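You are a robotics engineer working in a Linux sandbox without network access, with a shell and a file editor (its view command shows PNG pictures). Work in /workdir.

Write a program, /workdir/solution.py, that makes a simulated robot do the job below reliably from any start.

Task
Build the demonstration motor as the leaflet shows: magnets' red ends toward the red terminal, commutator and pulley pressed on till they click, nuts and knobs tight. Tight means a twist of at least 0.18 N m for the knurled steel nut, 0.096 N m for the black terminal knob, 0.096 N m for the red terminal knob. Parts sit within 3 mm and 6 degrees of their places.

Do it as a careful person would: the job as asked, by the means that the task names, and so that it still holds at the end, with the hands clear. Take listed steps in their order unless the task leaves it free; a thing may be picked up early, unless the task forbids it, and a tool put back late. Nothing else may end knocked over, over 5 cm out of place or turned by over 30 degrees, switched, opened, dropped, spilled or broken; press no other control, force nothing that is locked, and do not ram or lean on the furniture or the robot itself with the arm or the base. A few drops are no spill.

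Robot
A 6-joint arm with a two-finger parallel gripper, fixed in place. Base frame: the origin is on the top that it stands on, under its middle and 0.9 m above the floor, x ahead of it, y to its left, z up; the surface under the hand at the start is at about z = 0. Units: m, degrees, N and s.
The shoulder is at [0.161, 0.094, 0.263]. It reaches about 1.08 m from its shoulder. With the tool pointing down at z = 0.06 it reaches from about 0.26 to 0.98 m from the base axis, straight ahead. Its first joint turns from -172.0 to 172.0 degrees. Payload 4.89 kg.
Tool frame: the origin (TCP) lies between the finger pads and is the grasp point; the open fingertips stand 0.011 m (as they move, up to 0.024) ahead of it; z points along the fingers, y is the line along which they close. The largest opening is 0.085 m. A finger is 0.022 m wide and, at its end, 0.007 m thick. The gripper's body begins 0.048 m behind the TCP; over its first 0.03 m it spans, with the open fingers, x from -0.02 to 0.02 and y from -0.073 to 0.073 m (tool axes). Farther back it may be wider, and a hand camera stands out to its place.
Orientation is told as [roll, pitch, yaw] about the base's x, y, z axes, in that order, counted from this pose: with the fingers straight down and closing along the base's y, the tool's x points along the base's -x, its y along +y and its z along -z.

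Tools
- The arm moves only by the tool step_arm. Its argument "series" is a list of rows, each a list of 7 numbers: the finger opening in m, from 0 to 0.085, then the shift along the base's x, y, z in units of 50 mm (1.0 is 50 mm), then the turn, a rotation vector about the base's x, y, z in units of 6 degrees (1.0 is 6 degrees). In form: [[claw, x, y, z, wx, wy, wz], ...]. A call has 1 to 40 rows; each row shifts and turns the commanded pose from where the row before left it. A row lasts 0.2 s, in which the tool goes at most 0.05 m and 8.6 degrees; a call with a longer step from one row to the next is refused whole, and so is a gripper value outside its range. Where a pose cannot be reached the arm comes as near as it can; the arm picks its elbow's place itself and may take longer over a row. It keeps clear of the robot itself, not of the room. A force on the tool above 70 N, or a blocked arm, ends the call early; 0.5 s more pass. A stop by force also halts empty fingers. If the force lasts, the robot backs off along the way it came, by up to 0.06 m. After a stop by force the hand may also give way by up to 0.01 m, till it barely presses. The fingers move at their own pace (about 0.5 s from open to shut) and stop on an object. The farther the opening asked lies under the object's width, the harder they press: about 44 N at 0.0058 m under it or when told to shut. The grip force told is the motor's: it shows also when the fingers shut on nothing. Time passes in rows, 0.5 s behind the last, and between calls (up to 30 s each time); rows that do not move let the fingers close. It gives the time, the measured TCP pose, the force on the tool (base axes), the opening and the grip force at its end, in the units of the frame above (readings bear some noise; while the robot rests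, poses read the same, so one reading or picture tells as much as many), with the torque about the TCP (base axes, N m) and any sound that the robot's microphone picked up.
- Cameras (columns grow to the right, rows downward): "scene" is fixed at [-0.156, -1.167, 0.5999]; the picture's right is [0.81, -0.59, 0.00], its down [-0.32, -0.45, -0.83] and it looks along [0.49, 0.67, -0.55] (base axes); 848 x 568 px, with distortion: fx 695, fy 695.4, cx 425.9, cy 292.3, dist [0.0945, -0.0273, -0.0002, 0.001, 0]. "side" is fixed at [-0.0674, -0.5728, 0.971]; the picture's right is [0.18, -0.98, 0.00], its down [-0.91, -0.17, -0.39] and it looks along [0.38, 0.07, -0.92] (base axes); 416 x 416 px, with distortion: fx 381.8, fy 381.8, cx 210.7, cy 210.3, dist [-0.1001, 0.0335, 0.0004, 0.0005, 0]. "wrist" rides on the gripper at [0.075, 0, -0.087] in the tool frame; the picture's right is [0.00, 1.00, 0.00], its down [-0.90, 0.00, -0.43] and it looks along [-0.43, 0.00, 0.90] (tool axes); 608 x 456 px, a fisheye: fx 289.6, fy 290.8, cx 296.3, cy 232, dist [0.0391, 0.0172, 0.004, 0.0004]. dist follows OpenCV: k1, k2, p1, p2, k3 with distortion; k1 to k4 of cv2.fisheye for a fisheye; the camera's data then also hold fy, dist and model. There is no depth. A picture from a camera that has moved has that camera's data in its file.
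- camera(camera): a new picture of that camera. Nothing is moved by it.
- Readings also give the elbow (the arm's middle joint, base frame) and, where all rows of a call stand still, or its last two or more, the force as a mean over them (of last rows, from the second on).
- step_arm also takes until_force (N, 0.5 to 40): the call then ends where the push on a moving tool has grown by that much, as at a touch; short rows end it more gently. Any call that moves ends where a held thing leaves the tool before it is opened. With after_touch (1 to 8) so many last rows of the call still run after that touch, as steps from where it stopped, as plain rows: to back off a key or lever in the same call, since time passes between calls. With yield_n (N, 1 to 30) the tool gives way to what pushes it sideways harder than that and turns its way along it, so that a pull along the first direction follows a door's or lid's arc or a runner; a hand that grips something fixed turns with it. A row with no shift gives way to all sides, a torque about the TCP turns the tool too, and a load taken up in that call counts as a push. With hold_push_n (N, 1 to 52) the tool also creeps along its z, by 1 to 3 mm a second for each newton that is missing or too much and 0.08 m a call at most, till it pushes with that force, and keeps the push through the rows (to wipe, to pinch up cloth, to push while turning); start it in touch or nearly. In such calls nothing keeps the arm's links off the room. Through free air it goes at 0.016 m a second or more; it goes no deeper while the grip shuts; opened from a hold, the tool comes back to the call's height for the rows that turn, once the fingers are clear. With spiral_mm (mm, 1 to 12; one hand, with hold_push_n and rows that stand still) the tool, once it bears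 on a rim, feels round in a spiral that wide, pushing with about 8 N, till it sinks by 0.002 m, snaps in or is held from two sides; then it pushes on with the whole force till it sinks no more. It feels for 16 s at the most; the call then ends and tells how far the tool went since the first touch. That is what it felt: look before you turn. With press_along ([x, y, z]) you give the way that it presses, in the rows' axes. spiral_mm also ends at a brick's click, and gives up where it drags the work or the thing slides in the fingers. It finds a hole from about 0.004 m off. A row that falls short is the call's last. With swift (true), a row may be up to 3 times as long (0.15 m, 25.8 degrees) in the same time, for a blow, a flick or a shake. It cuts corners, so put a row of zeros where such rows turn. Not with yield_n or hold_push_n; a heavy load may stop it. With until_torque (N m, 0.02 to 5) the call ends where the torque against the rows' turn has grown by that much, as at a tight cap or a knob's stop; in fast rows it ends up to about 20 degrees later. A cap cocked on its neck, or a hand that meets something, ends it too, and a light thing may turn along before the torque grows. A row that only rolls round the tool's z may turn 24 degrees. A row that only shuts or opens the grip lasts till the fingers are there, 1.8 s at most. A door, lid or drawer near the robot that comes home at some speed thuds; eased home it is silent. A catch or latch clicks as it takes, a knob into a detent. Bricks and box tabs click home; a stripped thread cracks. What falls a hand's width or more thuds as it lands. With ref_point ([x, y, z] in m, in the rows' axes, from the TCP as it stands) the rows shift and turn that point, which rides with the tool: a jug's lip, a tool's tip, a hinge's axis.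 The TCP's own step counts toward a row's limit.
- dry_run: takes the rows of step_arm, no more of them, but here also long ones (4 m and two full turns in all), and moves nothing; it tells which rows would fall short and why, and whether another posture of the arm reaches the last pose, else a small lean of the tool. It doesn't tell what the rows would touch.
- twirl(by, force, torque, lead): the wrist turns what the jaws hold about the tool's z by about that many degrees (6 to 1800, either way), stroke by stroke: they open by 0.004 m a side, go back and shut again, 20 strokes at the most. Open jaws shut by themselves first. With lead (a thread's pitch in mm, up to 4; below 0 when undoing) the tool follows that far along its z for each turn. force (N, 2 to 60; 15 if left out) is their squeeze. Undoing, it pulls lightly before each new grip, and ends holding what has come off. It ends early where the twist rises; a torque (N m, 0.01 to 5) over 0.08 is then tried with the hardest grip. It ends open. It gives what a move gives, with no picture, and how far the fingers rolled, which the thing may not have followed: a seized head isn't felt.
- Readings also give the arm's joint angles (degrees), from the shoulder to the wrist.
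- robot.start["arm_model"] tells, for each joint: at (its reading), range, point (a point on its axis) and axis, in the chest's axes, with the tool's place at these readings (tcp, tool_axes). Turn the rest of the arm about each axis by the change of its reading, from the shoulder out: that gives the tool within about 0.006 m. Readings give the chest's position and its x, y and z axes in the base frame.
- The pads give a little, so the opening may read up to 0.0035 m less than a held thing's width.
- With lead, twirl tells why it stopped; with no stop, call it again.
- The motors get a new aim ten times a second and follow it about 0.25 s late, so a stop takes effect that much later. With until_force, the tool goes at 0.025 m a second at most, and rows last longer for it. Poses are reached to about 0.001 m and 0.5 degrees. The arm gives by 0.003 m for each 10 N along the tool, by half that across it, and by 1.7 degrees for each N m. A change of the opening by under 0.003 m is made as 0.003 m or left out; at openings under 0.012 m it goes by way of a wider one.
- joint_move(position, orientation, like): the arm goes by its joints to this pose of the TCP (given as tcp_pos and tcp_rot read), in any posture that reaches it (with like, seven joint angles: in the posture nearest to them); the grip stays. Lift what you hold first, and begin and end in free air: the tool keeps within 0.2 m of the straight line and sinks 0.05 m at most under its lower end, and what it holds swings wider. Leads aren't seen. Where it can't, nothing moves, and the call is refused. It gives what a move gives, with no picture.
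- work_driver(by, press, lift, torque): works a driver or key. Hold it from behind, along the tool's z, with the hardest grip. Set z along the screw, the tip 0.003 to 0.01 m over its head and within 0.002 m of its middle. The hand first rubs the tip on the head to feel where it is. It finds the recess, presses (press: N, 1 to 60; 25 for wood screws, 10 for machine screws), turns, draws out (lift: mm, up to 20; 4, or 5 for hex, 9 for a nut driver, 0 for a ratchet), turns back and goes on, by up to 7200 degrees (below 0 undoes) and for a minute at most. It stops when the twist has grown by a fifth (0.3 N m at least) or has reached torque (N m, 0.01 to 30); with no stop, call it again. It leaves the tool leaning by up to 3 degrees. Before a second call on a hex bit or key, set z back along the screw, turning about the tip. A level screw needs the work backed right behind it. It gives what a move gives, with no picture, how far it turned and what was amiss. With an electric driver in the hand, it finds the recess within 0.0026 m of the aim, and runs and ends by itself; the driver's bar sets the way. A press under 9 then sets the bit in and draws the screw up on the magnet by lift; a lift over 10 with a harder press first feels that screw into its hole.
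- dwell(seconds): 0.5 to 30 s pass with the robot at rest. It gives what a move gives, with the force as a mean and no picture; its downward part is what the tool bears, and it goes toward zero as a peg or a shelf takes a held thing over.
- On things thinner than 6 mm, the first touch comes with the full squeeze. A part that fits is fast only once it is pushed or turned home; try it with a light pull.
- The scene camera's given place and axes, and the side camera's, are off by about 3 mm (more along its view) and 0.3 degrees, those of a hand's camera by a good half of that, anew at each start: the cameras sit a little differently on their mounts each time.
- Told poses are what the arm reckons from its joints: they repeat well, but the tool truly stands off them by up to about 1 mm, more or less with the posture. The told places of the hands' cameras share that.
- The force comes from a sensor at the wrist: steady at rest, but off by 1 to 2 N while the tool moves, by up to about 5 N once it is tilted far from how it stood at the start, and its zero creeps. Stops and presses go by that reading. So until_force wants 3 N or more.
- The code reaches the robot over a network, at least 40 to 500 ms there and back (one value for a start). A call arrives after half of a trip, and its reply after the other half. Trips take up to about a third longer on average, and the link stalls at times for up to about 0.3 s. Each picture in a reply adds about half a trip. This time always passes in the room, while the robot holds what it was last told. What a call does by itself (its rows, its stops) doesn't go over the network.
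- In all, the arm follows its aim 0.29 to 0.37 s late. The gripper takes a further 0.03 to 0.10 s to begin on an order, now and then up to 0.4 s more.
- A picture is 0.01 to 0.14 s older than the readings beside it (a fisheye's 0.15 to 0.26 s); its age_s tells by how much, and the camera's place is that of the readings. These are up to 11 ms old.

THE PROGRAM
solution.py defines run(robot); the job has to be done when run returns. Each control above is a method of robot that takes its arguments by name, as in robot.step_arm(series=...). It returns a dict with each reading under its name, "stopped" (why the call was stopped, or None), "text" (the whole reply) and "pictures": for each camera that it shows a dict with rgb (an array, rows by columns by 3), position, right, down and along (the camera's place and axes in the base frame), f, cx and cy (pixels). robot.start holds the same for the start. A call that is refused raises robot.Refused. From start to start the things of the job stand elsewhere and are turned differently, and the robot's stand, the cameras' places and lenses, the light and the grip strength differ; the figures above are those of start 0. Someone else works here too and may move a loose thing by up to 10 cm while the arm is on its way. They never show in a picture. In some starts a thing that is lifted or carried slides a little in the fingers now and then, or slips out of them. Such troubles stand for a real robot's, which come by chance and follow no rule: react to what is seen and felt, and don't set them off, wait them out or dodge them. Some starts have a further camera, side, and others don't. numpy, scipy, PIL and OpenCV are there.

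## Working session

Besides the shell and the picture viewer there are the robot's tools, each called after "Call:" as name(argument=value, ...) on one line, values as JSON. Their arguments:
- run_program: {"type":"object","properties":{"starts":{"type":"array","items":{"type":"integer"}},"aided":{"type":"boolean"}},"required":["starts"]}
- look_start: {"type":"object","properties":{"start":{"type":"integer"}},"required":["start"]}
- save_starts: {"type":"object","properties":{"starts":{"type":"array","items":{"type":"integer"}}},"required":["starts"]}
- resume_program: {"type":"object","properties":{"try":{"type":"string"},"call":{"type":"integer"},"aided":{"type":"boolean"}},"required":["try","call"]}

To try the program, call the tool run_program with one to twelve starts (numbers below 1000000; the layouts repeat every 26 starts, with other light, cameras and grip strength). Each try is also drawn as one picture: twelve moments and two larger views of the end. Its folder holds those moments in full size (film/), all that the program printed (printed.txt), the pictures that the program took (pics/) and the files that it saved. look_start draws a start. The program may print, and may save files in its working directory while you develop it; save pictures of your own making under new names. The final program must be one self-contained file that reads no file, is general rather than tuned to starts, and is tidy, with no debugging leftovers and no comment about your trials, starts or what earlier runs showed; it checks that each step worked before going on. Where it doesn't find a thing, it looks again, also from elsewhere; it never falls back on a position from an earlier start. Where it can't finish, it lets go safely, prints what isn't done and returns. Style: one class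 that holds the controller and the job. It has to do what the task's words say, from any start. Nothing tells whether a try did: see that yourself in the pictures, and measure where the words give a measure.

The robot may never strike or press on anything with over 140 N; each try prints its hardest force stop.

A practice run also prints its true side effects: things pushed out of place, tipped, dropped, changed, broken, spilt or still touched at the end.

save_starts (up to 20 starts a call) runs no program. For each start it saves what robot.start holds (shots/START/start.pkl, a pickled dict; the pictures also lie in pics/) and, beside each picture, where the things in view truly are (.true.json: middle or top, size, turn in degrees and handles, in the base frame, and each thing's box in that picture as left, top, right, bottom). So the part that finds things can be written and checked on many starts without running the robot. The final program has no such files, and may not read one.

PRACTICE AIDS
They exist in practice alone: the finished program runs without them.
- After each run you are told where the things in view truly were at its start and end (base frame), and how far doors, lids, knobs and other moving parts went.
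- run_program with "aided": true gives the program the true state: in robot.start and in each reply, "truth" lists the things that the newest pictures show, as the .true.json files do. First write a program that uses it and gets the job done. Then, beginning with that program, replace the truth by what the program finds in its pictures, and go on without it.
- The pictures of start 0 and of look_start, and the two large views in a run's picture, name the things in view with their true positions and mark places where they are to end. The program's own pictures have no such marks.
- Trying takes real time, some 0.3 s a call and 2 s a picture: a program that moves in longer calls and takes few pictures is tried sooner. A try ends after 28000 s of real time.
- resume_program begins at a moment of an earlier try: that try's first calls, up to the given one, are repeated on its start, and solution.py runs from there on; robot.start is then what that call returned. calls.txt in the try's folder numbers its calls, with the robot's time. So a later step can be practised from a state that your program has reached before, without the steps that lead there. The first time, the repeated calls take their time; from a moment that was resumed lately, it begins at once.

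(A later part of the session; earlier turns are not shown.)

```bash
cd /workdir/dev; cat p3_vision.py p4_arm.py
```

```text
# ---------------------------------------------------------------- pictures

TABLE_COLOUR = np.array([170.0, 152.0, 126.0])
SHADE_LOW, SHADE_STEP, SHADE_BINS = np.array([2.3, -0.9, -1.9]), np.array([0.15, 0.025, 0.025]), (26, 112, 120)

# For each paint, blobs of (share, three mean tones, their three spreads) once the picture is balanced.
PAINTS = {
    TABLE: [(0.90, 5.01, 0.11, -0.18, 0.16, 0.020, 0.025), (0.10, 4.67, 0.12, -0.20, 0.19, 0.022, 0.026)],
    WOOD: [(0.51, 4.87, 0.28, -0.42, 0.19, 0.023, 0.041), (0.49, 4.56, 0.31, -0.48, 0.23, 0.027, 0.038)],
    PAPER: [(1.00, 4.98, 0.08, -0.10, 0.21, 0.018, 0.023)],
    GREEN: [(0.89, 4.14, -0.34, -0.18, 0.30, 0.056, 0.032), (0.11, 4.41, -0.16, -0.16, 0.27, 0.109, 0.046)],
    BRASS: [(0.73, 4.24, 0.34, -1.12, 0.20, 0.029, 0.146), (0.16, 3.77, 0.53, -1.32, 0.18, 0.088, 0.189),
            (0.11, 5.24, 0.14, -0.79, 0.17, 0.073, 0.245)],
    YELLOW: [(0.82, 4.60, 0.35, -1.42, 0.15, 0.021, 0.129), (0.18, 4.95, 0.28, -0.89, 0.12, 0.026, 0.077)],
    COPPER: [(0.54, 4.10, 0.76, -0.70, 0.25, 0.045, 0.067), (0.25, 4.15, 0.59, -0.51, 0.47, 0.101, 0.103),
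             (0.21, 4.12, 0.35, -0.22, 0.28, 0.115, 0.093)],
    RED: [(0.45, 4.32, 1.13, -0.12, 0.18, 0.099, 0.044), (0.37, 4.88, 0.57, -0.06, 0.28, 0.254, 0.028),
          (0.17, 3.65, 1.04, -0.25, 0.19, 0.179, 0.095)],
    BLUE: [(0.81, 4.40, -0.26, 0.50, 0.34, 0.099, 0.081), (0.19, 5.10, -0.02, 0.14, 0.24, 0.035, 0.066)],
    IRON: [(0.62, 3.80, 0.10, -0.15, 0.33, 0.036, 0.046), (0.30, 4.44, 0.04, -0.00, 0.30, 0.028, 0.035),
           (0.08, 3.85, 0.27, -0.36, 0.17, 0.041, 0.078)],
    STEEL: [(0.50, 4.99, 0.08, -0.07, 0.16, 0.018, 0.020), (0.42, 5.32, 0.04, -0.03, 0.18, 0.022, 0.026),
            (0.08, 4.46, 0.21, -0.29, 0.18, 0.092, 0.122)],
    WHITE: [(0.66, 5.32, 0.10, -0.17, 0.14, 0.023, 0.026), (0.34, 5.04, 0.13, -0.19, 0.19, 0.026, 0.024)],
    CREAM: [(0.82, 4.84, 0.14, -0.25, 0.19, 0.024, 0.032), (0.18, 4.53, 0.18, -0.30, 0.19, 0.027, 0.037)],
    DARK: [(0.77, 3.49, 0.19, -0.20, 0.29, 0.066, 0.099), (0.23, 3.88, 0.06, -0.04, 0.33, 0.031, 0.039)],
}


def tones(rgb):
    """Brightness, and red and blue against green, all as logarithms."""
    logs = np.log(rgb + 10.0)
    return np.stack([logs.mean(-1), logs[..., 0] - logs[..., 1], logs[..., 2] - logs[..., 1]], -1)


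@lru_cache(maxsize=None)
def paint_table():
    """For each paint and shade: from -1, surely another paint, to 1, surely this one."""
    shades = SHADE_LOW + SHADE_STEP * (np.indices(SHADE_BINS).reshape(3, -1).T + 0.5)
    density = np.full((ANY, len(shades)), 1e-3)
    for paint, blobs in PAINTS.items():
        for share, *blob in blobs:
            middle, spread = np.array(blob[:3]), np.array(blob[3:])
            offness = (((shades - middle) / spread) ** 2).sum(1)
            density[paint] += share / 15.75 / spread.prod() * (1 + offness / 10) ** -6.5
    common = np.full(ANY, 0.02)
    common[[TABLE, WOOD, GREEN]] = 0.45, 0.2, 0.1
    odds = density / (common @ density + 0.01 - common[:, None] * density)
    return np.vstack([np.clip(np.log(odds) / 2.5, -1, 1), np.zeros(len(shades))]).astype(np.float32)


class View:
    """A picture with its camera. With the fingers' opening it is one of the hand's camera, and tells the tool's pose."""

    def __init__(self, picture, opening=None):
        self.told = frame(picture["position"])
        self.told[:3, :3] = Rotation.from_matrix(np.array([picture[k] for k in ("right", "down", "along")]).T).as_matrix()
        self.tool, self.opening = self.told @ inverse(CAMERA), opening
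        self.smooth = cv2.GaussianBlur(picture["rgb"].astype(np.float32), (0, 0), 0.6)
        self.focal = np.array([picture["f"], picture.get("fy", picture["f"])])
        self.centre = np.array([picture["cx"], picture["cy"]])
        self.lens = np.r_[picture.get("dist", []), np.zeros(5)]
        self.fisheye = picture.get("model") == "fisheye"
        self.size = np.array(self.smooth.shape[1::-1])
        self.shade = None
        self.mount(np.zeros(6))
        self.lit = np.zeros(self.size[::-1], np.uint8)
        self.lit[3:-3, 3:-3] = 1
        if self.fisheye:
            self.lit *= norm(np.indices(self.size).T - self.centre) < 1.06 * self.focal[0]
        self.clear = self.lit.copy()
        if opening is not None:
            for piece in hand_shape(round(opening / MM), False).corners:
                outline = cv2.convexHull(self.project(apply(self.tool, piece)).astype(np.int32))
                cv2.fillConvexPoly(self.clear, outline, 0)
                cv2.polylines(self.clear, [outline], True, 0, 11)

    def mount(self, offset):
        """Sets how the camera sits off its told place: a shift and a turn (radians) in its own axes."""
        pose = self.told @ frame(offset[:3], np.degrees(offset[3:]))
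        self.eye, self.axes = pose[:3, 3], pose[:3, :3]

    def project(self, points):
        seen = (points - self.eye) @ self.axes
        x, y, z, k = seen[..., 0], seen[..., 1], seen[..., 2], self.lens
        if self.fisheye:
            radius = np.sqrt(x * x + y * y) + 1e-12
            angle = np.arctan2(radius, z)
            square = angle * angle
            scale = angle / radius * (1 + square * (k[0] + square * (k[1] + square * (k[2] + square * k[3]))))
            x, y = x * scale, y * scale
        else:
            x, y = (np.clip(v / np.maximum(z, 1e-6), -1.2, 1.2) for v in (x, y))
            square = x * x + y * y
            scale = 1 + square * (k[0] + square * (k[1] + square * k[4])) + 2 * (k[2] * y + k[3] * x)
            x, y = x * scale + k[3] * square, y * scale + k[2] * square
        return np.stack([x * self.focal[0] + self.centre[0], y * self.focal[1] + self.centre[1]], -1)

    def pixel(self, spots):
        """Index of the pixels at these spots; spots outside fall on the border, which is never clear."""
        column, row = (np.clip(spots[..., k] + 0.5, 0, self.size[k] - 1).astype(int) for k in (0, 1))
        return row, column

    def sees(self, points):
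        return self.clear[self.pixel(self.project(points))] > 0

    def balance(self, table):
        """Sorts the pixels into shades, given the colour that the table has for this camera."""
        rgb = self.smooth * (TABLE_COLOUR / table).astype(np.float32)
        first = tones(rgb[::4, ::4]) - tones(TABLE_COLOUR)
        bare = (norm(first[..., 1:]) < 0.05) & (self.clear[::4, ::4] > 0)
        if bare.mean() > 0.03:
            usual = np.percentile(first[bare, 0], 70)
            weight = bare * np.exp(3 * np.minimum(first[..., 0] - usual, 0))
            total, weight = (cv2.GaussianBlur(layer, (0, 0), 9) for layer in (weight * (first[..., 0] - usual), weight))
            light = cv2.resize(usual + total / (weight + 0.01), self.size, interpolation=cv2.INTER_LINEAR)
            rgb = rgb * np.exp(-light[..., None])
        bins = ((tones(rgb) - SHADE_LOW) / SHADE_STEP).astype(int)
        self.shade = np.ravel_multi_index(np.moveaxis(bins, -1, 0), SHADE_BINS, mode="clip").astype(np.int32)
        self.balanced = rgb

    def blockers(self, things, middle, radius):
        """The pieces of these things that may stand between the eye and a ball."""
        sight, hulls = middle - self.eye, []
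        for thing in things:
            centres = apply(thing.pose, thing.shape.centres) - self.eye
            along = np.clip(centres @ sight / (sight @ sight), 0, 1)
            near = np.flatnonzero(norm(centres - along[:, None] * sight) < thing.shape.radii + radius)
            hulls += [thing.shape.hulls[k] @ inverse(thing.pose) for k in near]
        return Solid(hulls) if hulls else None

    @cached_property
    def slopes(self):
        """Each pixel's structure tensor, on a scale where 1 is a plain edge."""
        dx, dy = (cv2.Sobel(self.smooth, -1, *order, scale=1 / 8) for order in ((1, 0), (0, 1)))
        plain = 7 + 0.1 * self.smooth.mean(-1, keepdims=True)
        return np.stack([dot(a, b) for a, b in ((dx, dx), (dx, dy), (dy, dy))], -1) / plain ** 2

    def edges_at(self, spots, normals):
        """How plain an edge with this normal lies at each spot (0 to 1)."""
        xx, xy, yy = np.moveaxis(self.slopes[self.pixel(spots)], -1, 0)
        x, y = np.moveaxis(normals, -1, 0)
        across = np.clip(xx * x * x + 2 * xy * x * y + yy * y * y, 0, xx + yy)
        return np.clip(np.sqrt(across) - np.sqrt(xx + yy - across), 0, 1)

    def edges_near(self, spots, normals, reach):
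        """For each spot: how far along its normal the likeliest edge lies, and how plain it is (0 to 1)."""
        steps = np.arange(-reach - 1, reach + 1.01, 0.5)
        line = (spots[:, None] + steps[:, None] * normals[:, None]).astype(np.float32)
        profile = cv2.remap(self.smooth, line[..., 0], line[..., 1], cv2.INTER_CUBIC, borderMode=cv2.BORDER_REPLICATE)
        slope = norm(profile[:, 2:] - profile[:, :-2])
        before, here, after, steps = slope[:, :-2], slope[:, 1:-1], slope[:, 2:], steps[2:-2]
        merit = ((here >= before) & (here > after)) * np.sqrt(here) * np.exp(-(steps / reach) ** 2)
        best = np.arange(len(spots)), merit.argmax(1)
        bend = np.minimum((before - 2 * here + after)[best], -1e-6)
        offset = steps[best[1]] + np.clip(0.25 * (before - after)[best] / bend, -0.25, 0.25)
        contrast = (here[best] - 2.5) / (5 + 0.1 * profile.mean((1, 2)))
        return offset, np.clip(contrast, 0, 1) * (merit[best] > 0)


class Sighting:
    """One thing in one picture, with whatever may hide it."""

    def __init__(self, thing, view, others=(), held=False):
        self.shape, self.view = thing.shape, view
        self.usable = view.lit if held else view.clear
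        fingers = [Thing(hand_shape(round(view.opening / MM), False), view.tool)] if held else []
        self.blockers = view.blockers([*others, *fingers], thing.middle, thing.shape.radius + 5 * MM)

    def open_to_view(self, points):
        spots = self.view.project(points)
        seen = self.usable[self.view.pixel(spots)] > 0
        if self.blockers:
            seen[seen] = ~self.blockers.hides(points[seen], self.view.eye)
        return seen, spots[seen]

    def share(self, pose):
        """How much of the thing nothing else hides."""
        return self.open_to_view(apply(pose, self.shape.few_faces["point"][:60]))[0].mean()

    def edges(self, pose, reach):
        """The visible edge samples: place, normal in the picture, length in pixels, offset found, plainness."""
        drawn = self.shape.drawn_edges(apply(inverse(pose), self.view.eye))
        points = apply(pose, self.shape.edges["point"][drawn])
        seen, spots = self.open_to_view(points)
        if not seen.any():
            return None
        points = points[seen]
        run = self.view.project(points + self.shape.edges["run"][drawn[seen]] @ pose[:3, :3].T) - spots
        normals = unit(run)[:, ::-1] * [1, -1]
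        return points, normals, np.minimum(norm(run), 4), *self.view.edges_near(spots, normals, reach)

    def scan(self, pose, poses):
        """A quick measure, for many poses near one, of how plain the edges are where each would put them."""
        found = self.edges(pose, 2.0)
        if found is None:
            return np.zeros(len(poses))
        points, normals, length = (values[::1 + len(values) // 200] for values in found[:3])
        moved = apply(inverse(pose), points) @ poses[:, :3, :3].transpose(0, 2, 1) + poses[:, None, :3, 3]
        return self.view.edges_at(self.view.project(moved), normals) @ length / length.sum()

    def snugness(self, pose):
        """The share of the visible edges that lie right on edges of the picture."""
        found = self.edges(pose, 2.0)
        if found is None:
            return 0.0
        _, _, length, offset, plain = found
        return length @ (plain * np.exp(-(offset / 0.6) ** 2)) / length.sum()

    def match(self, pose):
        """Sums over the visible edges (length, length borne out) and faces (area, area of the right paint)."""
        found = self.edges(pose, 2.0)
        if found is None:
            return np.zeros(4)
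        _, _, length, offset, plain = found
        faces, eye = self.shape.faces, apply(inverse(pose), self.view.eye)
        shown = self.shape.shown_faces(eye)
        shown = shown[faces["paint"][shown] != ANY]
        seen, spots = self.open_to_view(apply(pose, faces["point"][shown]))
        shown = shown[seen]
        sight = eye - faces["point"][shown]
        area = dot(sight, faces["area"][shown]) / norm(sight) ** 3 * self.view.focal.prod()
        paint = paint_table()[faces["paint"][shown], self.view.shade[self.view.pixel(spots)]]
        return np.array([length.sum(), length @ (plain * np.exp(-(offset / 1.2) ** 2)), area.sum(), area @ paint])


class Outline:
    """A shape's edges just as one picture shows them, to follow the thing closely in later pictures."""

    def __init__(self, sighting, pose):
        shape, eye = sighting.shape, apply(inverse(pose), sighting.view.eye)
        self.middle, self.radius = shape.middle, shape.radius
        drawn = shape.drawn_edges(eye)
        drawn = drawn[sighting.open_to_view(apply(pose, shape.edges["point"][drawn]))[0]]
        points, normals, _, offset, plain = sighting.edges(pose, 2.0)
        aside = unit(np.cross(shape.edges["point"][drawn] - eye, shape.edges["run"][drawn]))
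        pixels = dot(sighting.view.project(points + MM * aside @ pose[:3, :3].T) - sighting.view.project(points), normals)
        keep = (plain > 0.3) & (np.abs(pixels) > 0.2)
        self.edges = dict(point=shape.edges["point"][drawn][keep] + MM * aside[keep] * (offset / pixels)[keep, None],
                          run=shape.edges["run"][drawn][keep])

    def drawn_edges(self, eye):
        return np.arange(len(self.edges["point"]))


def likeness(sightings, pose):
    """How well the pictures bear out the edges (0 to 1) and the paint (-1 to 1) of a thing at this pose."""
    length, borne_out, area, painted = sum((s.match(pose) for s in sightings), np.zeros(4))
    return borne_out / (length + 10), painted / (area + 10)


def fit_edges(sightings, pose, spread, reaches, axes=np.eye(3), mount=None, hinge=None):
    """Moves the pose till the shape's edges lie on those in the pictures.

    spread: how far it may be off along (mm) and about (degrees) the given axes. reaches: how many pixels far each
    round looks. With mount, the camera's own offset is found too and written into it. The shape turns about its
    middle, or about its point hinge.
    """
    if not sightings:
        return pose
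    hinge = sightings[0].shape.middle if hinge is None else hinge
    pivot, start = apply(pose, hinge), pose
    scale = np.r_[np.multiply(spread[:3], MM), np.radians(spread[3:]), np.repeat([2 * MM, 0.005], 3) * (mount is not None)]
    state = np.zeros(12)
    if mount is not None:
        state[6:] = mount / scale[6:]
    for reach in reaches:
        rows, offsets, weights = [], [], []
        for sighting in sightings:
            found, view = sighting.edges(pose, reach), sighting.view
            if found is None:
                continue
            points, normals, length, offset, plain = found
            spots = view.project(points + np.vstack([np.zeros(3), 1e-5 * np.eye(3)])[:, None])
            slope = dot(spots[1:] - spots[0], normals).T / 1e-5
            rows.append(np.c_[slope @ axes, np.cross(points - apply(pose, hinge), slope) @ axes,
                              -slope @ view.axes, -np.cross(points - view.eye, slope) @ view.axes] * scale)
            offsets.append(offset)
            weights.append(length * plain / 3)
        if not rows:
            break
        rows, offsets, weights = np.vstack(rows), np.concatenate(offsets), np.concatenate(weights)
        step = np.zeros(12)
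        for tolerance in (0.8 * reach, 0.5 * reach, 0.3 * reach, 0.3 * reach):
            trust = weights / (1 + ((offsets - rows @ step) / tolerance) ** 2)
            step = np.linalg.solve(rows.T @ (rows * trust[:, None]) + np.eye(12), rows.T @ (trust * offsets) - state)
        state += step
        change = state * scale
        pose = shifted(turned(start, np.degrees(axes @ change[3:6]), pivot), axes @ change[:3])
        if mount is not None:
            mount[:] = change[6:]
            for sighting in sightings:
                sighting.view.mount(mount)
    return pose


# ---------------------------------------------------------------- the arm

def thinned(points, cell):
    return points[np.unique(np.floor(points / cell).astype(int), axis=0, return_index=True)[1]]


@lru_cache(maxsize=None)
def hand_probes(opening_mm):
    """Points on the fingers and, fewer, on the rest of the hand."""
    shape = hand_shape(opening_mm)
    points = np.vstack([shape.edges["point"], shape.faces["point"]])
    fingers = points[:, 2] > -0.04
    return thinned(points[fingers], 4 * MM), thinned(points[~fingers], 11 * MM)


class Posture:
    """The arm with its elbow up, for one tool pose or many. Its leeway, roughly in m, is negative past a limit."""

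    SHOULDER = np.array([0.06, 0.0, 0.263])
    UPPER, FORE, SIDE, LINK, TOOL = 0.425, 0.392, 0.134, 0.1, 0.242
    MAST = np.array([-0.1, -0.18])
    MAST_GAPS = np.array([0.117, 0.1, 0.086, 0.088, 0.104, 0.09, 0.15])

    def __init__(self, tool):
        x, z = tool[..., :3, 0], tool[..., :3, 2]
        wrist = tool[..., :3, 3] - self.TOOL * z - self.SHOULDER
        radius = np.maximum(norm(wrist[..., :2]), self.SIDE)
        swing = np.arctan2(wrist[..., 1], wrist[..., 0]) - np.arcsin(self.SIDE / radius)
        ahead = np.stack([np.cos(swing), np.sin(swing), 0 * swing], -1)
        left = np.cross(UP, ahead)
        link = unit(np.cross(z, left))
        end = wrist - self.LINK * link - self.SIDE * left
        span = norm(end)
        cosine = (span ** 2 + self.UPPER ** 2 - self.FORE ** 2) / (2 * span * self.UPPER)
        lift = np.arctan2(dot(end, ahead), end[..., 2]) - np.arccos(np.clip(cosine, -1, 1))
        elbow = self.UPPER * (np.sin(lift)[..., None] * ahead + np.cos(lift)[..., None] * UP)
        self.swing = np.degrees(swing)
        self.roll = np.degrees(np.arctan2(dot(np.cross(x, link), z), -dot(x, link)))
        forearm = [end + k * (elbow - end) for k in np.linspace(0, 1, 6)]
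        gaps = norm((np.stack(forearm + [elbow + self.SIDE * left], -2) + self.SHOULDER)[..., :2] - self.MAST)
        self.leeway = np.min([self.UPPER + self.FORE - 0.003 - span, span - 0.17, radius - 0.23, (gaps - self.MAST_GAPS).min(-1),
                              0.002 * (170 - np.abs(self.roll)), 0.2 * (0.9 - np.abs(dot(z, left)))], 0)
        self.links = np.stack(forearm[:3] + [end + k * left for k in (0.07, self.SIDE)]
                              + [wrist - self.LINK * link / 2], -2) + self.SHOULDER


def lean_of(tools):
    return np.degrees(np.arccos(np.clip(-tools[..., 2, 2], -1, 1)))


def polar(tool):
    """A tool pose as bearing, radius and height about the arm's column, and as heading and lean against that bearing."""
    offset = tool[:3, 3] - Posture.SHOULDER * [1, 1, 0]
    bearing = np.degrees(np.arctan2(offset[1], offset[0]))
    local = flat(yaw=-bearing) @ tool
    return np.r_[bearing, norm(offset[:2]), offset[2], yaw_of(inverse(tipped(-local[:3, 2])) @ local @ HAND_DOWN), -local[:2, 2]]


def from_polar(bearing, radius, height, heading, *lean):
    tip = tipped(np.r_[lean, np.sqrt(1 - dot(lean, lean))])
    return flat(*Posture.SHOULDER[:2], height, bearing) @ flat(radius) @ tip @ flat(yaw=heading) @ HAND_DOWN


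def arc(start, goal, detour, pace):
    """Tool poses, a row apart, that swing from start to goal. A detour lists stations on the way, each as its
    share of the way, its bearing against the direct way, its radius and its height."""
    first, last = polar(start), polar(goal)
    unwound = first[3] - np.diff(Posture(np.array([start, goal])).roll)[0]
    last[3] = unwound + wrapped(last[3] - unwound)
    stations = [first] + [first + share * (last - first) for share, *_ in detour] + [last]
    for station, (_, aside, radius, height) in zip(stations[1:], detour):
        station[:3] = station[0] + aside, radius, height
    poses = [start]
    for a, b in zip(stations, stations[1:]):
        way = b - a
        length = norm(np.r_[np.radians(way[0]) * max(a[1], b[1]), way[1:3]])
        count = int(max(length, np.hypot(way[0] + way[3], 75 * norm(way[4:])) / 200) / pace) + 1
        poses += [from_polar(*(a + way * (k + 1) / count)) for k in range(count)]
    return np.array(poses)


def detours(start, goal, count):
    """No detour, then some at random, the shorter ones first."""
    dice = np.random.default_rng(0)
    ends = polar(start)[1:3], polar(goal)[1:3]
    ways = [[(share, dice.uniform(-15, 15), dice.uniform(0.4, 0.95), dice.uniform(0.08, 0.3)) for share in shares]
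            for shares in ((0.5,), (0,), (1,), (0, 0.5), (0.5, 1), (0, 1)) for _ in range(count // 6)]

    def length(way):
        stations = [(0, *ends[0]), *((aside / 80, radius, height) for _, aside, radius, height in way), (0, *ends[1])]
        return norm(np.diff(stations, axis=0)).sum()

    return [[]] + sorted(ways, key=length)


# ---------------------------------------------------------------- free space

class Terrain:
    """The height of the things on the bench over a square round a point."""

    MARGINS = (1.5 * MM, 4 * MM, 8 * MM, 14 * MM)

    def __init__(self, things, centre, half=0.3, cell=MM):
        self.cell, self.corner, self.size = cell, np.asarray(centre[:2]) - half, int(2 * half / cell)
        self.heights = np.zeros((self.size, self.size), np.float32)
        self.grown = {}
        for thing in things:
            for corners, hull in zip(thing.shape.corners, thing.shape.hulls):
                self.add(apply(thing.pose, corners), hull @ inverse(thing.pose))

    def add(self, corners, hull):
        cells = (corners[:, :2] - self.corner) / self.cell
        low, high = (np.clip(bound, 0, self.size).astype(int) for bound in (cells.min(0), cells.max(0) + 2))
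        if (high <= low).any():
            return
        x, y = (self.corner[k] + self.cell * np.arange(low[k], high[k]) for k in (0, 1))
        top, bottom = np.full((len(x), len(y)), 1.0), np.full((len(x), len(y)), -1.0)
        for a, b, c, d in hull:
            level = -(a * x[:, None] + b * y + d - 0.4 * self.cell * np.hypot(a, b)) / (c if abs(c) > 1e-6 else 1e-6)
            top, bottom = (np.minimum(top, level), bottom) if c > -1e-6 else (top, np.maximum(bottom, level))
        patch = self.heights[low[0]:high[0], low[1]:high[1]]
        np.maximum(patch, np.where(top >= bottom, top, 0), out=patch, casting="unsafe")

    def under(self, points, margin=0.0):
        """The greatest height within margin of each point; for a negative margin, the least."""
        reach = int(round(margin / self.cell))
        if reach not in self.grown:
            disc = cv2.getStructuringElement(cv2.MORPH_ELLIPSE, (2 * abs(reach) + 1,) * 2)
            self.grown[reach] = (cv2.dilate if reach > 0 else cv2.erode)(self.heights, disc)
        cells = np.clip((points[..., :2] - self.corner) / self.cell + 0.5, 0, self.size - 1).astype(int)
        return self.grown[reach][cells[..., 0], cells[..., 1]]

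    def headroom(self, poses, points, margin):
        """For each pose, how far the lowest of the points that ride on it stays above the terrain."""
        placed = points @ poses[:, :3, :3].transpose(0, 2, 1) + poses[:, None, :3, 3]
        return (placed[..., 2] - self.under(placed, margin)).min(1)

    def clears(self, posture):
        """Whether the arm's wrist and forearm stay off the terrain."""
        return (posture.links[..., 2] - self.under(posture.links, 0.06)).min(-1) > 0.06

    def room(self, tools, openings, best=3):
        """For each tool pose: 0 where the hand would touch something, up to best where it has ample room."""
        grade = np.zeros(len(tools), int)
        alive = np.arange(len(tools))
        for level in range(best):
            for which, above in enumerate((1.5 * MM, 3 * MM)):
                for opening in openings:
                    probes = hand_probes(round(opening / MM))[which]
                    alive = alive[self.headroom(tools[alive], probes, self.MARGINS[level + which]) > above]
            grade[alive] += 1
        return grade


Grasps = namedtuple("Grasps", "tool width family cost skew")
PAD_SPOTS = [(11, 0), (7, 0), (5, 0), (3, 0), (2, 5), (2, -5), (0, 0), (-1, 2), (-1, -2)]


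def contact_patch(shape, width, point, line):
    """The points between two pads that close along a line where they would touch the shape."""
    across = np.eye(3)[np.abs(line) < 0.5]
    points = point + np.mgrid[-20:21, -20:21].reshape(2, -1).T @ across * MM
    gaps = np.maximum(*(shape.distance(points + side * line * (width / 2 + MM)) for side in (1, -1)))
    return points[np.abs(gaps - gaps[len(gaps) // 2]) < (0.3 if line[2] else 0.05) * MM]


@lru_cache(maxsize=None)
def grasps_of(kind):
    """Ways to take a part, as tool poses in its own frame. All of one family come to the same hold: they differ by
    the part's roundness, or by a skew of the pads against flat faces, which the part follows as the fingers shut.
    PAD_SPOTS tells where on the pads the pinch lies: so many mm behind their tips and beside their middle."""
    rows = []
    spins = [flat(yaw=yaw) for yaw in (range(0, 360, 10) if kind.round else [0])]
    for number, (width, point, line) in enumerate(kind.pinches):
        hand, lines = hand_shape(round(width / MM) + 4), [ALONG_Y] if line is None else [line, -line]
        patch = contact_patch(kind.shape, width, point, lines[0])
        for y, pitch, (bite, aside) in product(lines, [0] if kind.round and line is not None else np.arange(0, 360, 7.5), PAD_SPOTS):
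            z = frame(turn=y * pitch)[:3, :3] @ (ALONG_X if abs(y[2]) > 0.5 else -UP)
            tool = np.eye(4)
            tool[:3] = np.c_[np.cross(y, z), y, z, point + z * (bite * MM - tip_reach(width)) + np.cross(y, z) * aside * MM]
            touched = apply(inverse(tool), patch)
            touched = touched[(np.abs(touched[:, 0]) < 9.5 * MM) & (touched[:, 2] < tip_reach(width) - 1.5 * MM)]
            if len(touched) >= 3 and hand.distance(apply(inverse(tool), kind.shape.probes)).min() > MM:
                family, cost = len(rows), 0.7 * number + (8 / bite if bite > 2 else 5 - bite / 2 + 15 / len(touched))
                rows += [(spin @ tool, width, family, cost, 0) for spin in spins]
                rows += [(turned(tool, tool[:3, 0] * skew, point), width, family, cost + 3 + 0.3 * abs(skew), skew)
                         for skew in ((-12, -6, 6, 12) if kind is BRIDGE and bite >= 3 else ())]
    return Grasps(*map(np.array, zip(*rows)))
```

```bash
cd /workdir/dev; cat p4b_find.py p6_dev.py
```

```text
# ---------------------------------------------------------------- finding things

class Sweep:
    """The shades that some pictures show at the points of a box over the bench."""

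    def __init__(self, views, pose, low, high, cell, heights):
        self.cell, self.yaw = cell, yaw_of(pose)
        grid = np.meshgrid(*(np.arange(a, b, cell) for a, b in zip(low, high)), heights, indexing="ij")
        self.points = apply(pose, np.stack(grid, -1))
        self.shades = []
        for view in views:
            pixels = view.pixel(view.project(self.points))
            weight = view.clear[pixels] * np.clip(0.25 / norm(self.points - view.eye), 0.5, 1) ** 2
            self.shades.append((np.flatnonzero(weight), weight[weight > 0], view.shade[pixels][weight > 0]))

    def evidence(self, paints):
        """For each point, how well the pictures agree that it has one of these paints (-1 to 1)."""
        table = paint_table()[paints].max(0)
        total, weights = np.zeros((2, self.points.size // 3), np.float32)
        for seen, weight, shade in self.shades:
            total[seen] += weight * table[shade]
            weights[seen] += weight
        return (total / (weights + 0.3)).reshape(self.points.shape[:3])

    def inside(self, thing, margin):
        near = norm(self.points - thing.middle) < thing.shape.radius + margin
        near[near] = thing.depth_of(self.points[near]) > -margin
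        return near

    def blobs(self, kind, free):
        """For each point, how likely the heart of a thing of this kind lies there (0 to 2)."""
        evidence = self.evidence(kind.paints) + 1
        centre, round_it = (cv2.GaussianBlur(layer, (0, 0), k * kind.girth / self.cell).reshape(evidence.shape)
                            for k, layer in ((0.8, evidence * free), (3, evidence)))
        return centre - 0.8 * round_it

    def footprints(self, kind, free, count):
        """The poses at which a large thing's outline fits best round a patch of its paint."""
        evidence = np.where(free, self.evidence(kind.paints), 0)[..., 0].clip(0, 1).astype(np.float32)
        half = (kind.shape.high - kind.shape.low)[:2] / 2
        reach = int((norm(half) + 0.02) / self.cell)
        offsets = np.moveaxis(np.mgrid[-reach:reach + 1, -reach:reach + 1], 0, -1) * self.cell
        fits = []
        for yaw in range(0, 180, 2):
            outside = (np.abs(offsets @ flat(yaw=yaw)[:2, :2]) - half).max(-1)
            stencil = np.clip(-outside / self.cell, -0.5, 0.5) * (outside < 0.02)
            fits.append(cv2.filter2D(evidence, -1, stencil / stencil[stencil > 0].sum(), borderType=cv2.BORDER_CONSTANT))
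        fit, yaws, points = np.max(fits, 0), 2 * np.argmax(fits, 0), self.points[:, :, 0]
        poses = []
        while len(poses) < count and fit.max() > 0.12:
            best = np.unravel_index(fit.argmax(), fit.shape)
            poses.append(flat(*points[best][:2], 0, yaws[best] + self.yaw))
            fit[norm(points - points[best]) < half.min()] = 0
        return poses


def rough_scores(shape, poses, views):
    """A quick measure, for many poses at once, of how much of the pictures a shape accounts for."""
    turns, places = poses[:, :3, :3].transpose(0, 2, 1), poses[:, None, :3, 3]
    faces, edges = shape.few_faces, shape.few_edges
    scores = np.zeros(len(poses))
    for view in views:
        eye = (view.eye - places) @ poses[:, :3, :3]
        area = np.maximum(dot(unit(eye - faces["point"]), faces["area"]), 0)
        pixels = view.pixel(view.project(faces["point"] @ turns + places))
        paint = paint_table()[faces["paint"], view.shade[pixels]] * view.clear[pixels]
        scores += 4 * (area * paint).sum(1) / norm(faces["area"]).sum()
        left, right = (eye[:, 0] @ edges[side].T > dot(edges["point"], edges[side]) for side in ("left", "right"))
        which, edge = np.nonzero(left != right)
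        spots, ends = (view.project((points[edge, None] @ turns[which] + places[which])[:, 0])
                       for points in (edges["point"], edges["point"] + edges["run"]))
        plain = view.edges_at(spots, unit(ends - spots)[:, ::-1] * [1, -1])
        scores += np.bincount(which, plain, len(poses)) / (np.bincount(which, minlength=len(poses)) + 1)
    return scores / len(views)


@lru_cache(maxsize=None)
def attitudes(kind):
    """Orientations of every sort, each with the kind's heart at the origin."""
    spins = [flat(yaw=yaw) for yaw in ([0] if kind.round else range(0, 360, 24))]
    return np.array([tipped(axis) @ spin for axis in sphere(100) for spin in spins]) @ frame(-kind.heart)


def resting(kind, rests, place, floor):
    """Poses of a part in these rests on the floor, turned every way, with its heart over a place."""
    levels = {floor.under(place, margin).round(3) for margin in (-0.012, 0, kind.shape.radius / 2)}
    poses = [flat(*place[:2], level, yaw) @ shifted(rest, -apply(rest, kind.heart) * [1, 1, 0])
             for rest in rests for level in levels if level < place[2] + 0.02
             for yaw in range(0, 360, 360 if kind.round and abs(rest[2, 2]) > 0.99 else 10)]
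    return np.reshape(poses, (-1, 4, 4))


def rough_poses(kind, poses, views, spread, count):
    """From the best of these poses, a few that account better for the pictures, found by ever smaller random steps."""
    dice = np.random.default_rng(0)
    order, chosen = np.argsort(-rough_scores(kind.shape, poses, views)), []
    for pose in poses[order[:200]]:
        if len(chosen) < count and all(kind.angle_between(pose, other) > 30 or abs((pose - other)[2] @ [*kind.heart, 1]) > 4 * MM for other in chosen):
            chosen.append(pose)
    best, tries = np.array(chosen), 40
    spread = np.r_[np.multiply(spread[:3], max(MM, kind.shape.radius / 20)), np.radians(spread[3:])]
    for size in (1, 1, 0.7, 0.5, 0.35, 0.25, 0.15):
        steps = dice.normal(size=(len(best), tries, 6)) * size * spread
        steps[:, 0] = 0
        poses = np.repeat(best @ frame(kind.heart), tries, 0)
        poses[:, :3, :3] = Rotation.from_rotvec(steps[..., 3:].reshape(-1, 3)).as_matrix() @ poses[:, :3, :3]
        poses[:, :3, 3] += steps[..., :3].reshape(-1, 3)
        poses = poses @ frame(-kind.heart)
        winners = rough_scores(kind.shape, poses, views).reshape(-1, tries).argmax(1)
        best = poses[np.arange(len(best)) * tries + winners]
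    return list(best)


def table_colour(views, centre, radius):
    """The commonest colour that these pictures of one camera show on the bench round a point."""
    points = np.mgrid[-radius:radius:60j, -radius:radius:60j, 0:1].reshape(3, -1).T + centre * [1, 1, 0]
    colours = np.vstack([view.smooth[view.pixel(view.project(points))][view.sees(points)] for view in views])
    offness = tones(colours) - tones(TABLE_COLOUR)
    likely = (norm(offness[:, 1:]) < 0.25) & (np.abs(offness[:, 0]) < 0.7)
    if likely.sum() < 50:
        return TABLE_COLOUR
    colours, offness = colours[likely], offness[likely]
    some = offness[::1 + len(offness) // 400, 1:]
    alike = norm(some[:, None] - offness[:, 1:]) < 0.025
    bare = alike[(alike.sum(1) * np.exp(-(norm(some) / 0.2) ** 2)).argmax()]
    return np.median(colours[bare & (offness[:, 0] >= np.median(offness[bare, 0]))], 0)


def clearest(views, thing, others, count, least=0.0):
    """Sightings of a thing in the pictures that show most of it."""
    points = apply(thing.pose, thing.shape.few_faces["point"][:60])
    near = sorted(views, key=lambda view: -(view.sees(points) / norm(points - view.eye)).sum())[:count + 3]
    sightings = [Sighting(thing, view, others) for view in near]
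    sightings = [sighting for sighting in sightings if sighting.share(thing.pose) > least]
    return sorted(sightings, key=lambda s: -s.share(thing.pose) / norm(s.view.eye - thing.middle))[:count]


def merit(sightings, pose):
    """From about 0.2 for a chance likeness to 1 for a thing that the pictures show just so."""
    edges, paint = likeness(sightings, pose)
    return 0.65 * edges + 0.35 * paint


def support(sightings, pose):
    """How much of the pictures a pose explains, to choose between poses that look nearly the same."""
    length, borne_out, _, painted = sum((s.match(pose) for s in sightings), np.zeros(4))
    return borne_out - 0.35 * length + 0.2 * painted


Guess = namedtuple("Guess", "score thing")


class Bench:
    """What is known to be where."""

    LOW, HIGH = np.array([-0.42, -0.38]), np.array([0.5, 0.42])
    GONE, DOUBTFUL, SURE = 0.33, 0.45, 0.68

    def __init__(self):
        self.base = None
        self.fixtures = [Thing(PEDESTAL, np.eye(4))]
        self.loose, self.built = [], []

    def things(self, but=None):
        return [thing for thing in [self.base, *self.fixtures, *self.built, *self.loose] if thing not in (None, but)]

    def missing(self, kind):
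        return kind.count - sum(thing.kind is kind for thing in self.things())

    def move_base(self, pose):
        for thing in self.built:
            thing.pose = pose @ inverse(self.base.pose) @ thing.pose
        self.base.pose = pose

    @staticmethod
    def find_large(kinds, views, sweep, free, tries, others):
        """The large thing of one of these kinds whose outline the pictures bear out best, or None."""
        best = 0, None
        for footprint in sweep.footprints(kinds[0], free, tries):
            for kind, yaw in product(kinds, (0, 180)):
                thing = Thing(kind, footprint @ flat(yaw=yaw) @ frame(-kind.shape.middle * [1, 1, 0]))
                sightings = clearest(views, thing, others, 4)
                for slide in (0, -0.02, 0.02) if kind is LEAFLET else (0,):
                    pose = fit_edges(sightings, thing.pose @ flat(slide), (6, 6, 0, 0, 0, 2), (6, 4, 3, 2))
                    length, borne_out, _, _ = sum((s.match(pose) for s in sightings), np.zeros(4))
                    if borne_out - 0.2 * length > best[0]:
                        best = borne_out - 0.2 * length, Thing(kind, pose)
        return best[1]

    def find_base(self, views, guess):
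        """The base, if the pictures show it near a pose."""
        sweep = Sweep(views, guess, (-0.3, -0.25), (0.3, 0.25), 4 * MM, [PLATE * MM])
        base = self.find_large([BASE], views, sweep, True, 1, [])
        return base if base and merit(clearest(views, base, [], 3), base.pose) > self.GONE else None

    def find_fixtures(self, views):
        for kinds, height, tries in (((PLAIN_TRAY, FITTED_TRAY), 9 * MM, 1), ((RACK,), 18 * MM, 1), ((LEAFLET,), 0, 3)):
            sweep = Sweep(views, self.base.pose, (-0.9, -0.35), (0.55, 0.5), 5 * MM, [height])
            for _ in range(sum(self.missing(kind) for kind in kinds)):
                free = Terrain(self.things(), self.base.middle, 1.0, 4 * MM).under(sweep.points, 0.01) == 0
                found = self.find_large([kind for kind in kinds if self.missing(kind)], views, sweep, free, tries, self.things())
                self.fixtures += [found] if found else []

    def identify(self, kind, place, views, floor):
        """The best guess for a part of this kind near a place: upright, else in another rest, else any way round."""
        sightings = clearest(views, Thing(kind, frame(place - kind.heart)), self.things(), 4)
        best = Guess(0, None)
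        for rests, count, favour in ((kind.rests[:1], 3, 0.05), (kind.rests[1:], 5, 0.02), (None, 5 if kind.round else 10, 0)):
            spread, centre = (3, 3, 0.2, 0, 0, 8) if rests else (3, 3, 3, 12, 12, 12), place
            for _ in range(2):
                if len(sightings) < 2 or best.score > self.SURE:
                    break
                poses = resting(kind, rests, centre, floor) if rests else frame(centre) @ attitudes(kind)
                if not len(poses):
                    break
                poses = rough_poses(kind, poses, [s.view for s in sightings[:3]], spread, count)
                poses = [fit_edges(sightings, pose, spread, (4, 3, 2)) for pose in poses]
                rating = lambda pose: merit(sightings, pose) - self.unrest(kind, pose, floor) + favour
                pose = max(poses, key=rating)
                if rating(pose) < max(0.3, best.score - 0.15):
                    break
                pose = self.polish(kind, pose, sightings, spread)
                best = max(best, Guess(rating(pose), Thing(kind, pose)), key=lambda guess: guess.score)
                centre, before = apply(pose, kind.heart), centre
                if norm((centre - before)[:2]) < 5 * MM:
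                    break
        return best

    @staticmethod
    def polish(kind, pose, sightings, spread):
        """Tries the poses that are easily taken for this one: turned over, or slid along the part's own axes."""
        slides = np.vstack([np.eye(3), -np.eye(3)]) * max(4 * MM, kind.shape.radius / 8)
        for changes in (kind.lookalikes, [np.eye(4), *map(frame, slides)]):
            poses = [pose @ change for change in changes if spread[2] > 1 or abs((pose @ change - pose)[2, 3]) < MM
                     or change[:3, :3].trace() < 0]
            pose = max((fit_edges(sightings, pose, spread, (3, 2, 1.5)) for pose in poses), key=lambda p: support(sightings, p))
        return pose

    @staticmethod
    def unrest(kind, pose, floor):
        """A fine for a pose at which a part would float over the things under it, or sink into them."""
        floating, sunk = (floor.headroom(pose[None], kind.shape.probes, margin)[0] for margin in (0.006, -0.012))
        return 25 * max(floating - 2 * MM, -sunk - 2 * MM, 0)

    def find_parts(self, views, low, high, heights):
        """Looks for the missing parts in a box that is given in the base's frame."""
        sweep = Sweep(views, self.base.pose, np.maximum(low, self.LOW), np.minimum(high, self.HIGH), 4 * MM, heights)
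        decor = [thing for thing in self.fixtures if thing.kind in (RACK, LEAFLET, PEDESTAL)]
        free = Terrain(decor, self.base.middle, 0.7, 4 * MM).under(sweep.points, 4 * MM) == 0
        for thing in self.things():
            free &= ~sweep.inside(thing, -3 * MM if thing.kind not in PARTS else 4 * MM)
        for kind in filter(self.missing, PARTS):
            rivals = [other for other in PARTS if other.paints == kind.paints and self.missing(other)]
            floor = Terrain(self.things(), self.base.middle, 0.7, 2 * MM)
            alike = [thing for thing in self.loose if set(thing.kind.paints) & set(kind.paints)]
            explained = Terrain(alike, self.base.middle, 0.7, 4 * MM).under(sweep.points, 4 * MM) > 0
            blobs, guesses = sweep.blobs(kind, free & ~explained), []
            for _ in range(self.missing(kind) + 4):
                if blobs.max() < 0.15 or sum(guess.score > self.SURE for guess in guesses) >= self.missing(kind):
                    break
                place = sweep.points[np.unravel_index(blobs.argmax(), blobs.shape)]
                blobs[norm(sweep.points - place) < 3 * kind.girth] = 0
                guess = max((self.identify(rival, place, views, floor) for rival in rivals), key=lambda g: g.score)
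                if guess.score > self.DOUBTFUL:
                    blobs[sweep.inside(guess.thing, 8 * MM)] = 0
                    guesses += [guess] * (guess.thing.kind is kind)
            for score, thing in sorted(guesses, key=lambda g: -g.score):
                if self.missing(kind) and not self.overlaps(thing):
                    thing.doubtful = score < self.SURE or kind.tilt(thing.pose) > 5
                    self.loose.append(thing)
                    free &= ~sweep.inside(thing, 4 * MM)

    def overlaps(self, thing):
        points = apply(thing.pose, thing.shape.few_faces["point"])
        return any((other.depth_of(points) > -MM).mean() > 0.25 for other in self.loose + self.built)

    def review(self, views):
        """Follows the loose parts that these pictures show well. Forgets, and returns, those that are gone."""
        gone = []
        for thing in self.loose:
            near = [view for view in views if norm(view.eye - thing.middle) < 0.33]
            sightings = clearest(near, thing, self.things(but=thing), 3, least=0.6)
            turn = 0 if thing.kind.round and tilt_of(thing.pose) < 5 else 2
            pose = fit_edges(sightings, thing.pose, (2, 2, 0, 0, 0, turn), (4, 3, 2, 1.5))
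            if sightings and merit(sightings, pose) < self.GONE:
                gone.append(thing)
            elif any(norm((sighting.view.eye - thing.middle)[:2]) < 0.12 for sighting in sightings):
                thing.pose = pose
        self.loose = [thing for thing in self.loose if thing not in gone]
        return gone

    def confirms(self, part, views):
        """Whether nothing in the pictures speaks against a part being where it is taken to be."""
        sightings = clearest(views, part, self.things(but=part), 3, least=0.25)
        pose = fit_edges(sightings, part.pose, (1, 1, 1, 1, 1, 1), (3, 2, 1.5))
        return not sightings or merit(sightings, pose) > self.GONE and norm(apply(pose, part.shape.middle) - part.middle) < 3 * MM


# ---- dev only
import pickle, sys, time, traceback
np.set_printoptions(precision=1, suppress=True, linewidth=200)
LOG = open("log.txt", "w", buffering=1)
def log(*a): print(*a, file=LOG)
def inb(M, p): return (apply(inverse(M.bench.base.pose), p) * 1000).round(1) if M.bench.base else (np.array(p) * 1000).round()
class Spy:
    def __init__(s, robot): s.r = robot; s.start = robot.start; s.Refused = robot.Refused; s.states = []; s.npic = 0; s.n = 0; s.pending = []; s.t0 = time.time()
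    def snap(s):
        M = s.M
        for p in s.pending:
            p.update(things=[((t.kind.name if t.kind else None), t.pose.copy()) for t in M.bench.things()], held=M.held and (M.held.kind.name, M.held.pose.copy()), mount=M.mount.copy(), table=M.table)
            s.states.append(p)
        if s.pending: pickle.dump(s.states, open("states.pkl", "wb"))
        s.pending = []
    def __getattr__(s, name):
        def call(**k):
            s.snap(); r = getattr(s.r, name)(**k); s.n += 1; M = s.M
            who = [f.name for f in traceback.extract_stack()[:-1] if f.name not in ("send", "persist", "build", "run", "<module>", "carry_out", "wrapper", "bring", "_run_code", "_run_module_as_main")][-3:]
            if name == "camera":
                s.npic += 1; s.pending.append(dict(n=s.npic, tool=M.tool, width=M.reading["width"], who=who, time=M.reading["time"], meta={a: b for a, b in r["pictures"]["wrist"].items() if a != "rgb"})); log("   pic", s.npic, "/".join(who))
            elif name == "dry_run": log("   dry", str(r.get("would fall short"))[:200])
            else:
                known = ("time", "tcp_", "force", "torque", "width", "grasp_f", "joint", "elbow", "chest", "mean force")
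                extra = [l.replace("the force on the tool changed by as much as was asked; the commanded pose now lies on the row's line, as far along as the tool got", "touch")[:110] for l in r["text"].split("\n") if not l.startswith(known)]
                old = M.reading; M.reading = r; T = M.tool; M.reading = old
                part = " part %s" % inb(M, (T @ inverse(M.hold))[:3, 3]) if M.held else ""
                opts = {a: b for a, b in k.items() if a not in ("series", "press_along")}
                log("  #%d t%.0f %s %s n%d tcp %s%s F%s Tz%.2f w%.1f j7 %.0f" % (s.n, r["time"], "/".join(who), opts or "", len(k.get("series", [])), inb(M, r["tcp_pos"]), part, np.array(r.get("mean force", r["force"])), r["torque"][2], r["width"] * 1000, r["joint angles"][-1]), *extra)
            return r
        return call
def hook(cls, name, after):
    old = getattr(cls, name)
    def wrapper(self, *a, **k):
        t = time.process_time(); before = (self.held.pose.copy() if getattr(self, "held", None) else None, self.bench.base.pose.copy() if getattr(self, "bench", None) and self.bench.base else None)
        r = old(self, *a, **k); after(self, r, a, before, time.process_time() - t); return r
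    setattr(cls, name, wrapper)
def _follow(M, r, a, b, dt):
    sg = Sighting(Thing(M.outline, M.held.pose), a[0], M.bench.things(), held=True); R = M.tool[:3, :3].T; m = M.held.shape.middle
    log("   follow snug %.2f slid" % sg.snugness(M.held.pose), R @ (apply(M.held.pose, m) - apply(b[0], m)) * 1000, R @ turn_between(b[0], M.held.pose))
hook(MotorBuilder, "follow", _follow)
hook(MotorBuilder, "locate_base", lambda M, r, a, b, dt: log("   base", r, (M.bench.base.pose - b[1])[:3, 3] * 1000, "%.2f" % (yaw_of(M.bench.base.pose) - yaw_of(b[1])), "like %.2f" % likeness([Sighting(M.bench.base, v, M.bench.things(but=M.bench.base) + [M.held] * bool(M.held)) for v in a[0]], M.bench.base.pose)[0]))
hook(MotorBuilder, "locate_rotor", lambda M, r, a, b, dt: log("   rotor top", inb(M, r)))
hook(MotorBuilder, "plan", lambda M, r, a, b, dt: log("   plan", a[0].kind.name, inb(M, a[0].middle), "tilt %.0f" % a[0].kind.tilt(a[0].pose), r and "cost %.1f w%.0f gap %.0f lean %.0f/%.0f leeway %.3f" % (r.cost, r.width * 1000, r.gap * 1000, lean_of(r.part.pose @ r.grasp), lean_of(r.goal @ r.hold), Posture(r.part.pose @ r.grasp).leeway), "cpu %.1f" % dt))
hook(MotorBuilder, "free_stroke", lambda M, r, a, b, dt: log("   stroke", r[1], "roll %.0f" % Posture(r[0]).roll))
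def _stock(M, r, a, b, dt): log("   mount", M.mount * 1000, "table", M.table, "base", M.bench.base.pose[:3, 3] * 1000, "%.1f" % yaw_of(M.bench.base.pose), [(t.kind.name, inb(M, t.pose[:3, 3])) for t in M.bench.fixtures], "cpu %.0f" % dt)
hook(MotorBuilder, "take_stock", _stock)
def _identify(B, r, a, b, dt):
    if r.score > .35: log("     guess", a[0].name, (apply(inverse(B.base.pose), r.thing.middle) * 1000).round(), "tilt %.0f score %.2f" % (a[0].tilt(r.thing.pose), r.score))
hook(Bench, "identify", _identify)
hook(Bench, "find_parts", lambda B, r, a, b, dt: log("   find_parts missing", [k.name for k in PARTS if B.missing(k)], "cpu %.0f" % dt))
def _review(B, r, a, b, dt):
    out = []
    for t in B.loose + r:
        sg = clearest([v for v in a[0] if norm(v.eye - t.middle) < .33], t, B.things(but=t), 3, least=.6)
        if sg and (m := merit(sg, t.pose)) < .5: out.append("%s %.2f%s" % (t.kind.name, m, " GONE" * (t in r)))
    if out: log("   review", out)
hook(Bench, "review", _review)
def _confirms(B, r, a, b, dt):
    sg = clearest(a[1], a[0], B.things(but=a[0]), 3, least=.25); p = fit_edges(sg, a[0].pose, (1, 1, 1, 1, 1, 1), (3, 2, 1.5))
    log("   confirms", a[0].kind.name, r, len(sg), "%.2f" % merit(sg, p), (apply(p, a[0].shape.middle) - a[0].middle) * 1000, "at", (apply(inverse(B.base.pose), a[0].pose[:3, 3]) * 1000))
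hook(Bench, "confirms", _confirms)
def _say(M, text):
    text = str(text); log("== t%.0f [%.0f s real, cpu %.0f] %s" % (M.reading["time"], time.time() - M.robot.t0, time.process_time(), text))
    if not text.endswith(": done"): print("%.0f %s" % (M.reading["time"], text))
MotorBuilder.say = _say
def run(robot):
    spy = Spy(robot); M = spy.M = MotorBuilder(spy)
    try: M.build()
    except Exception: log(traceback.format_exc()); print(traceback.format_exc()[-900:])
    spy.snap()
```

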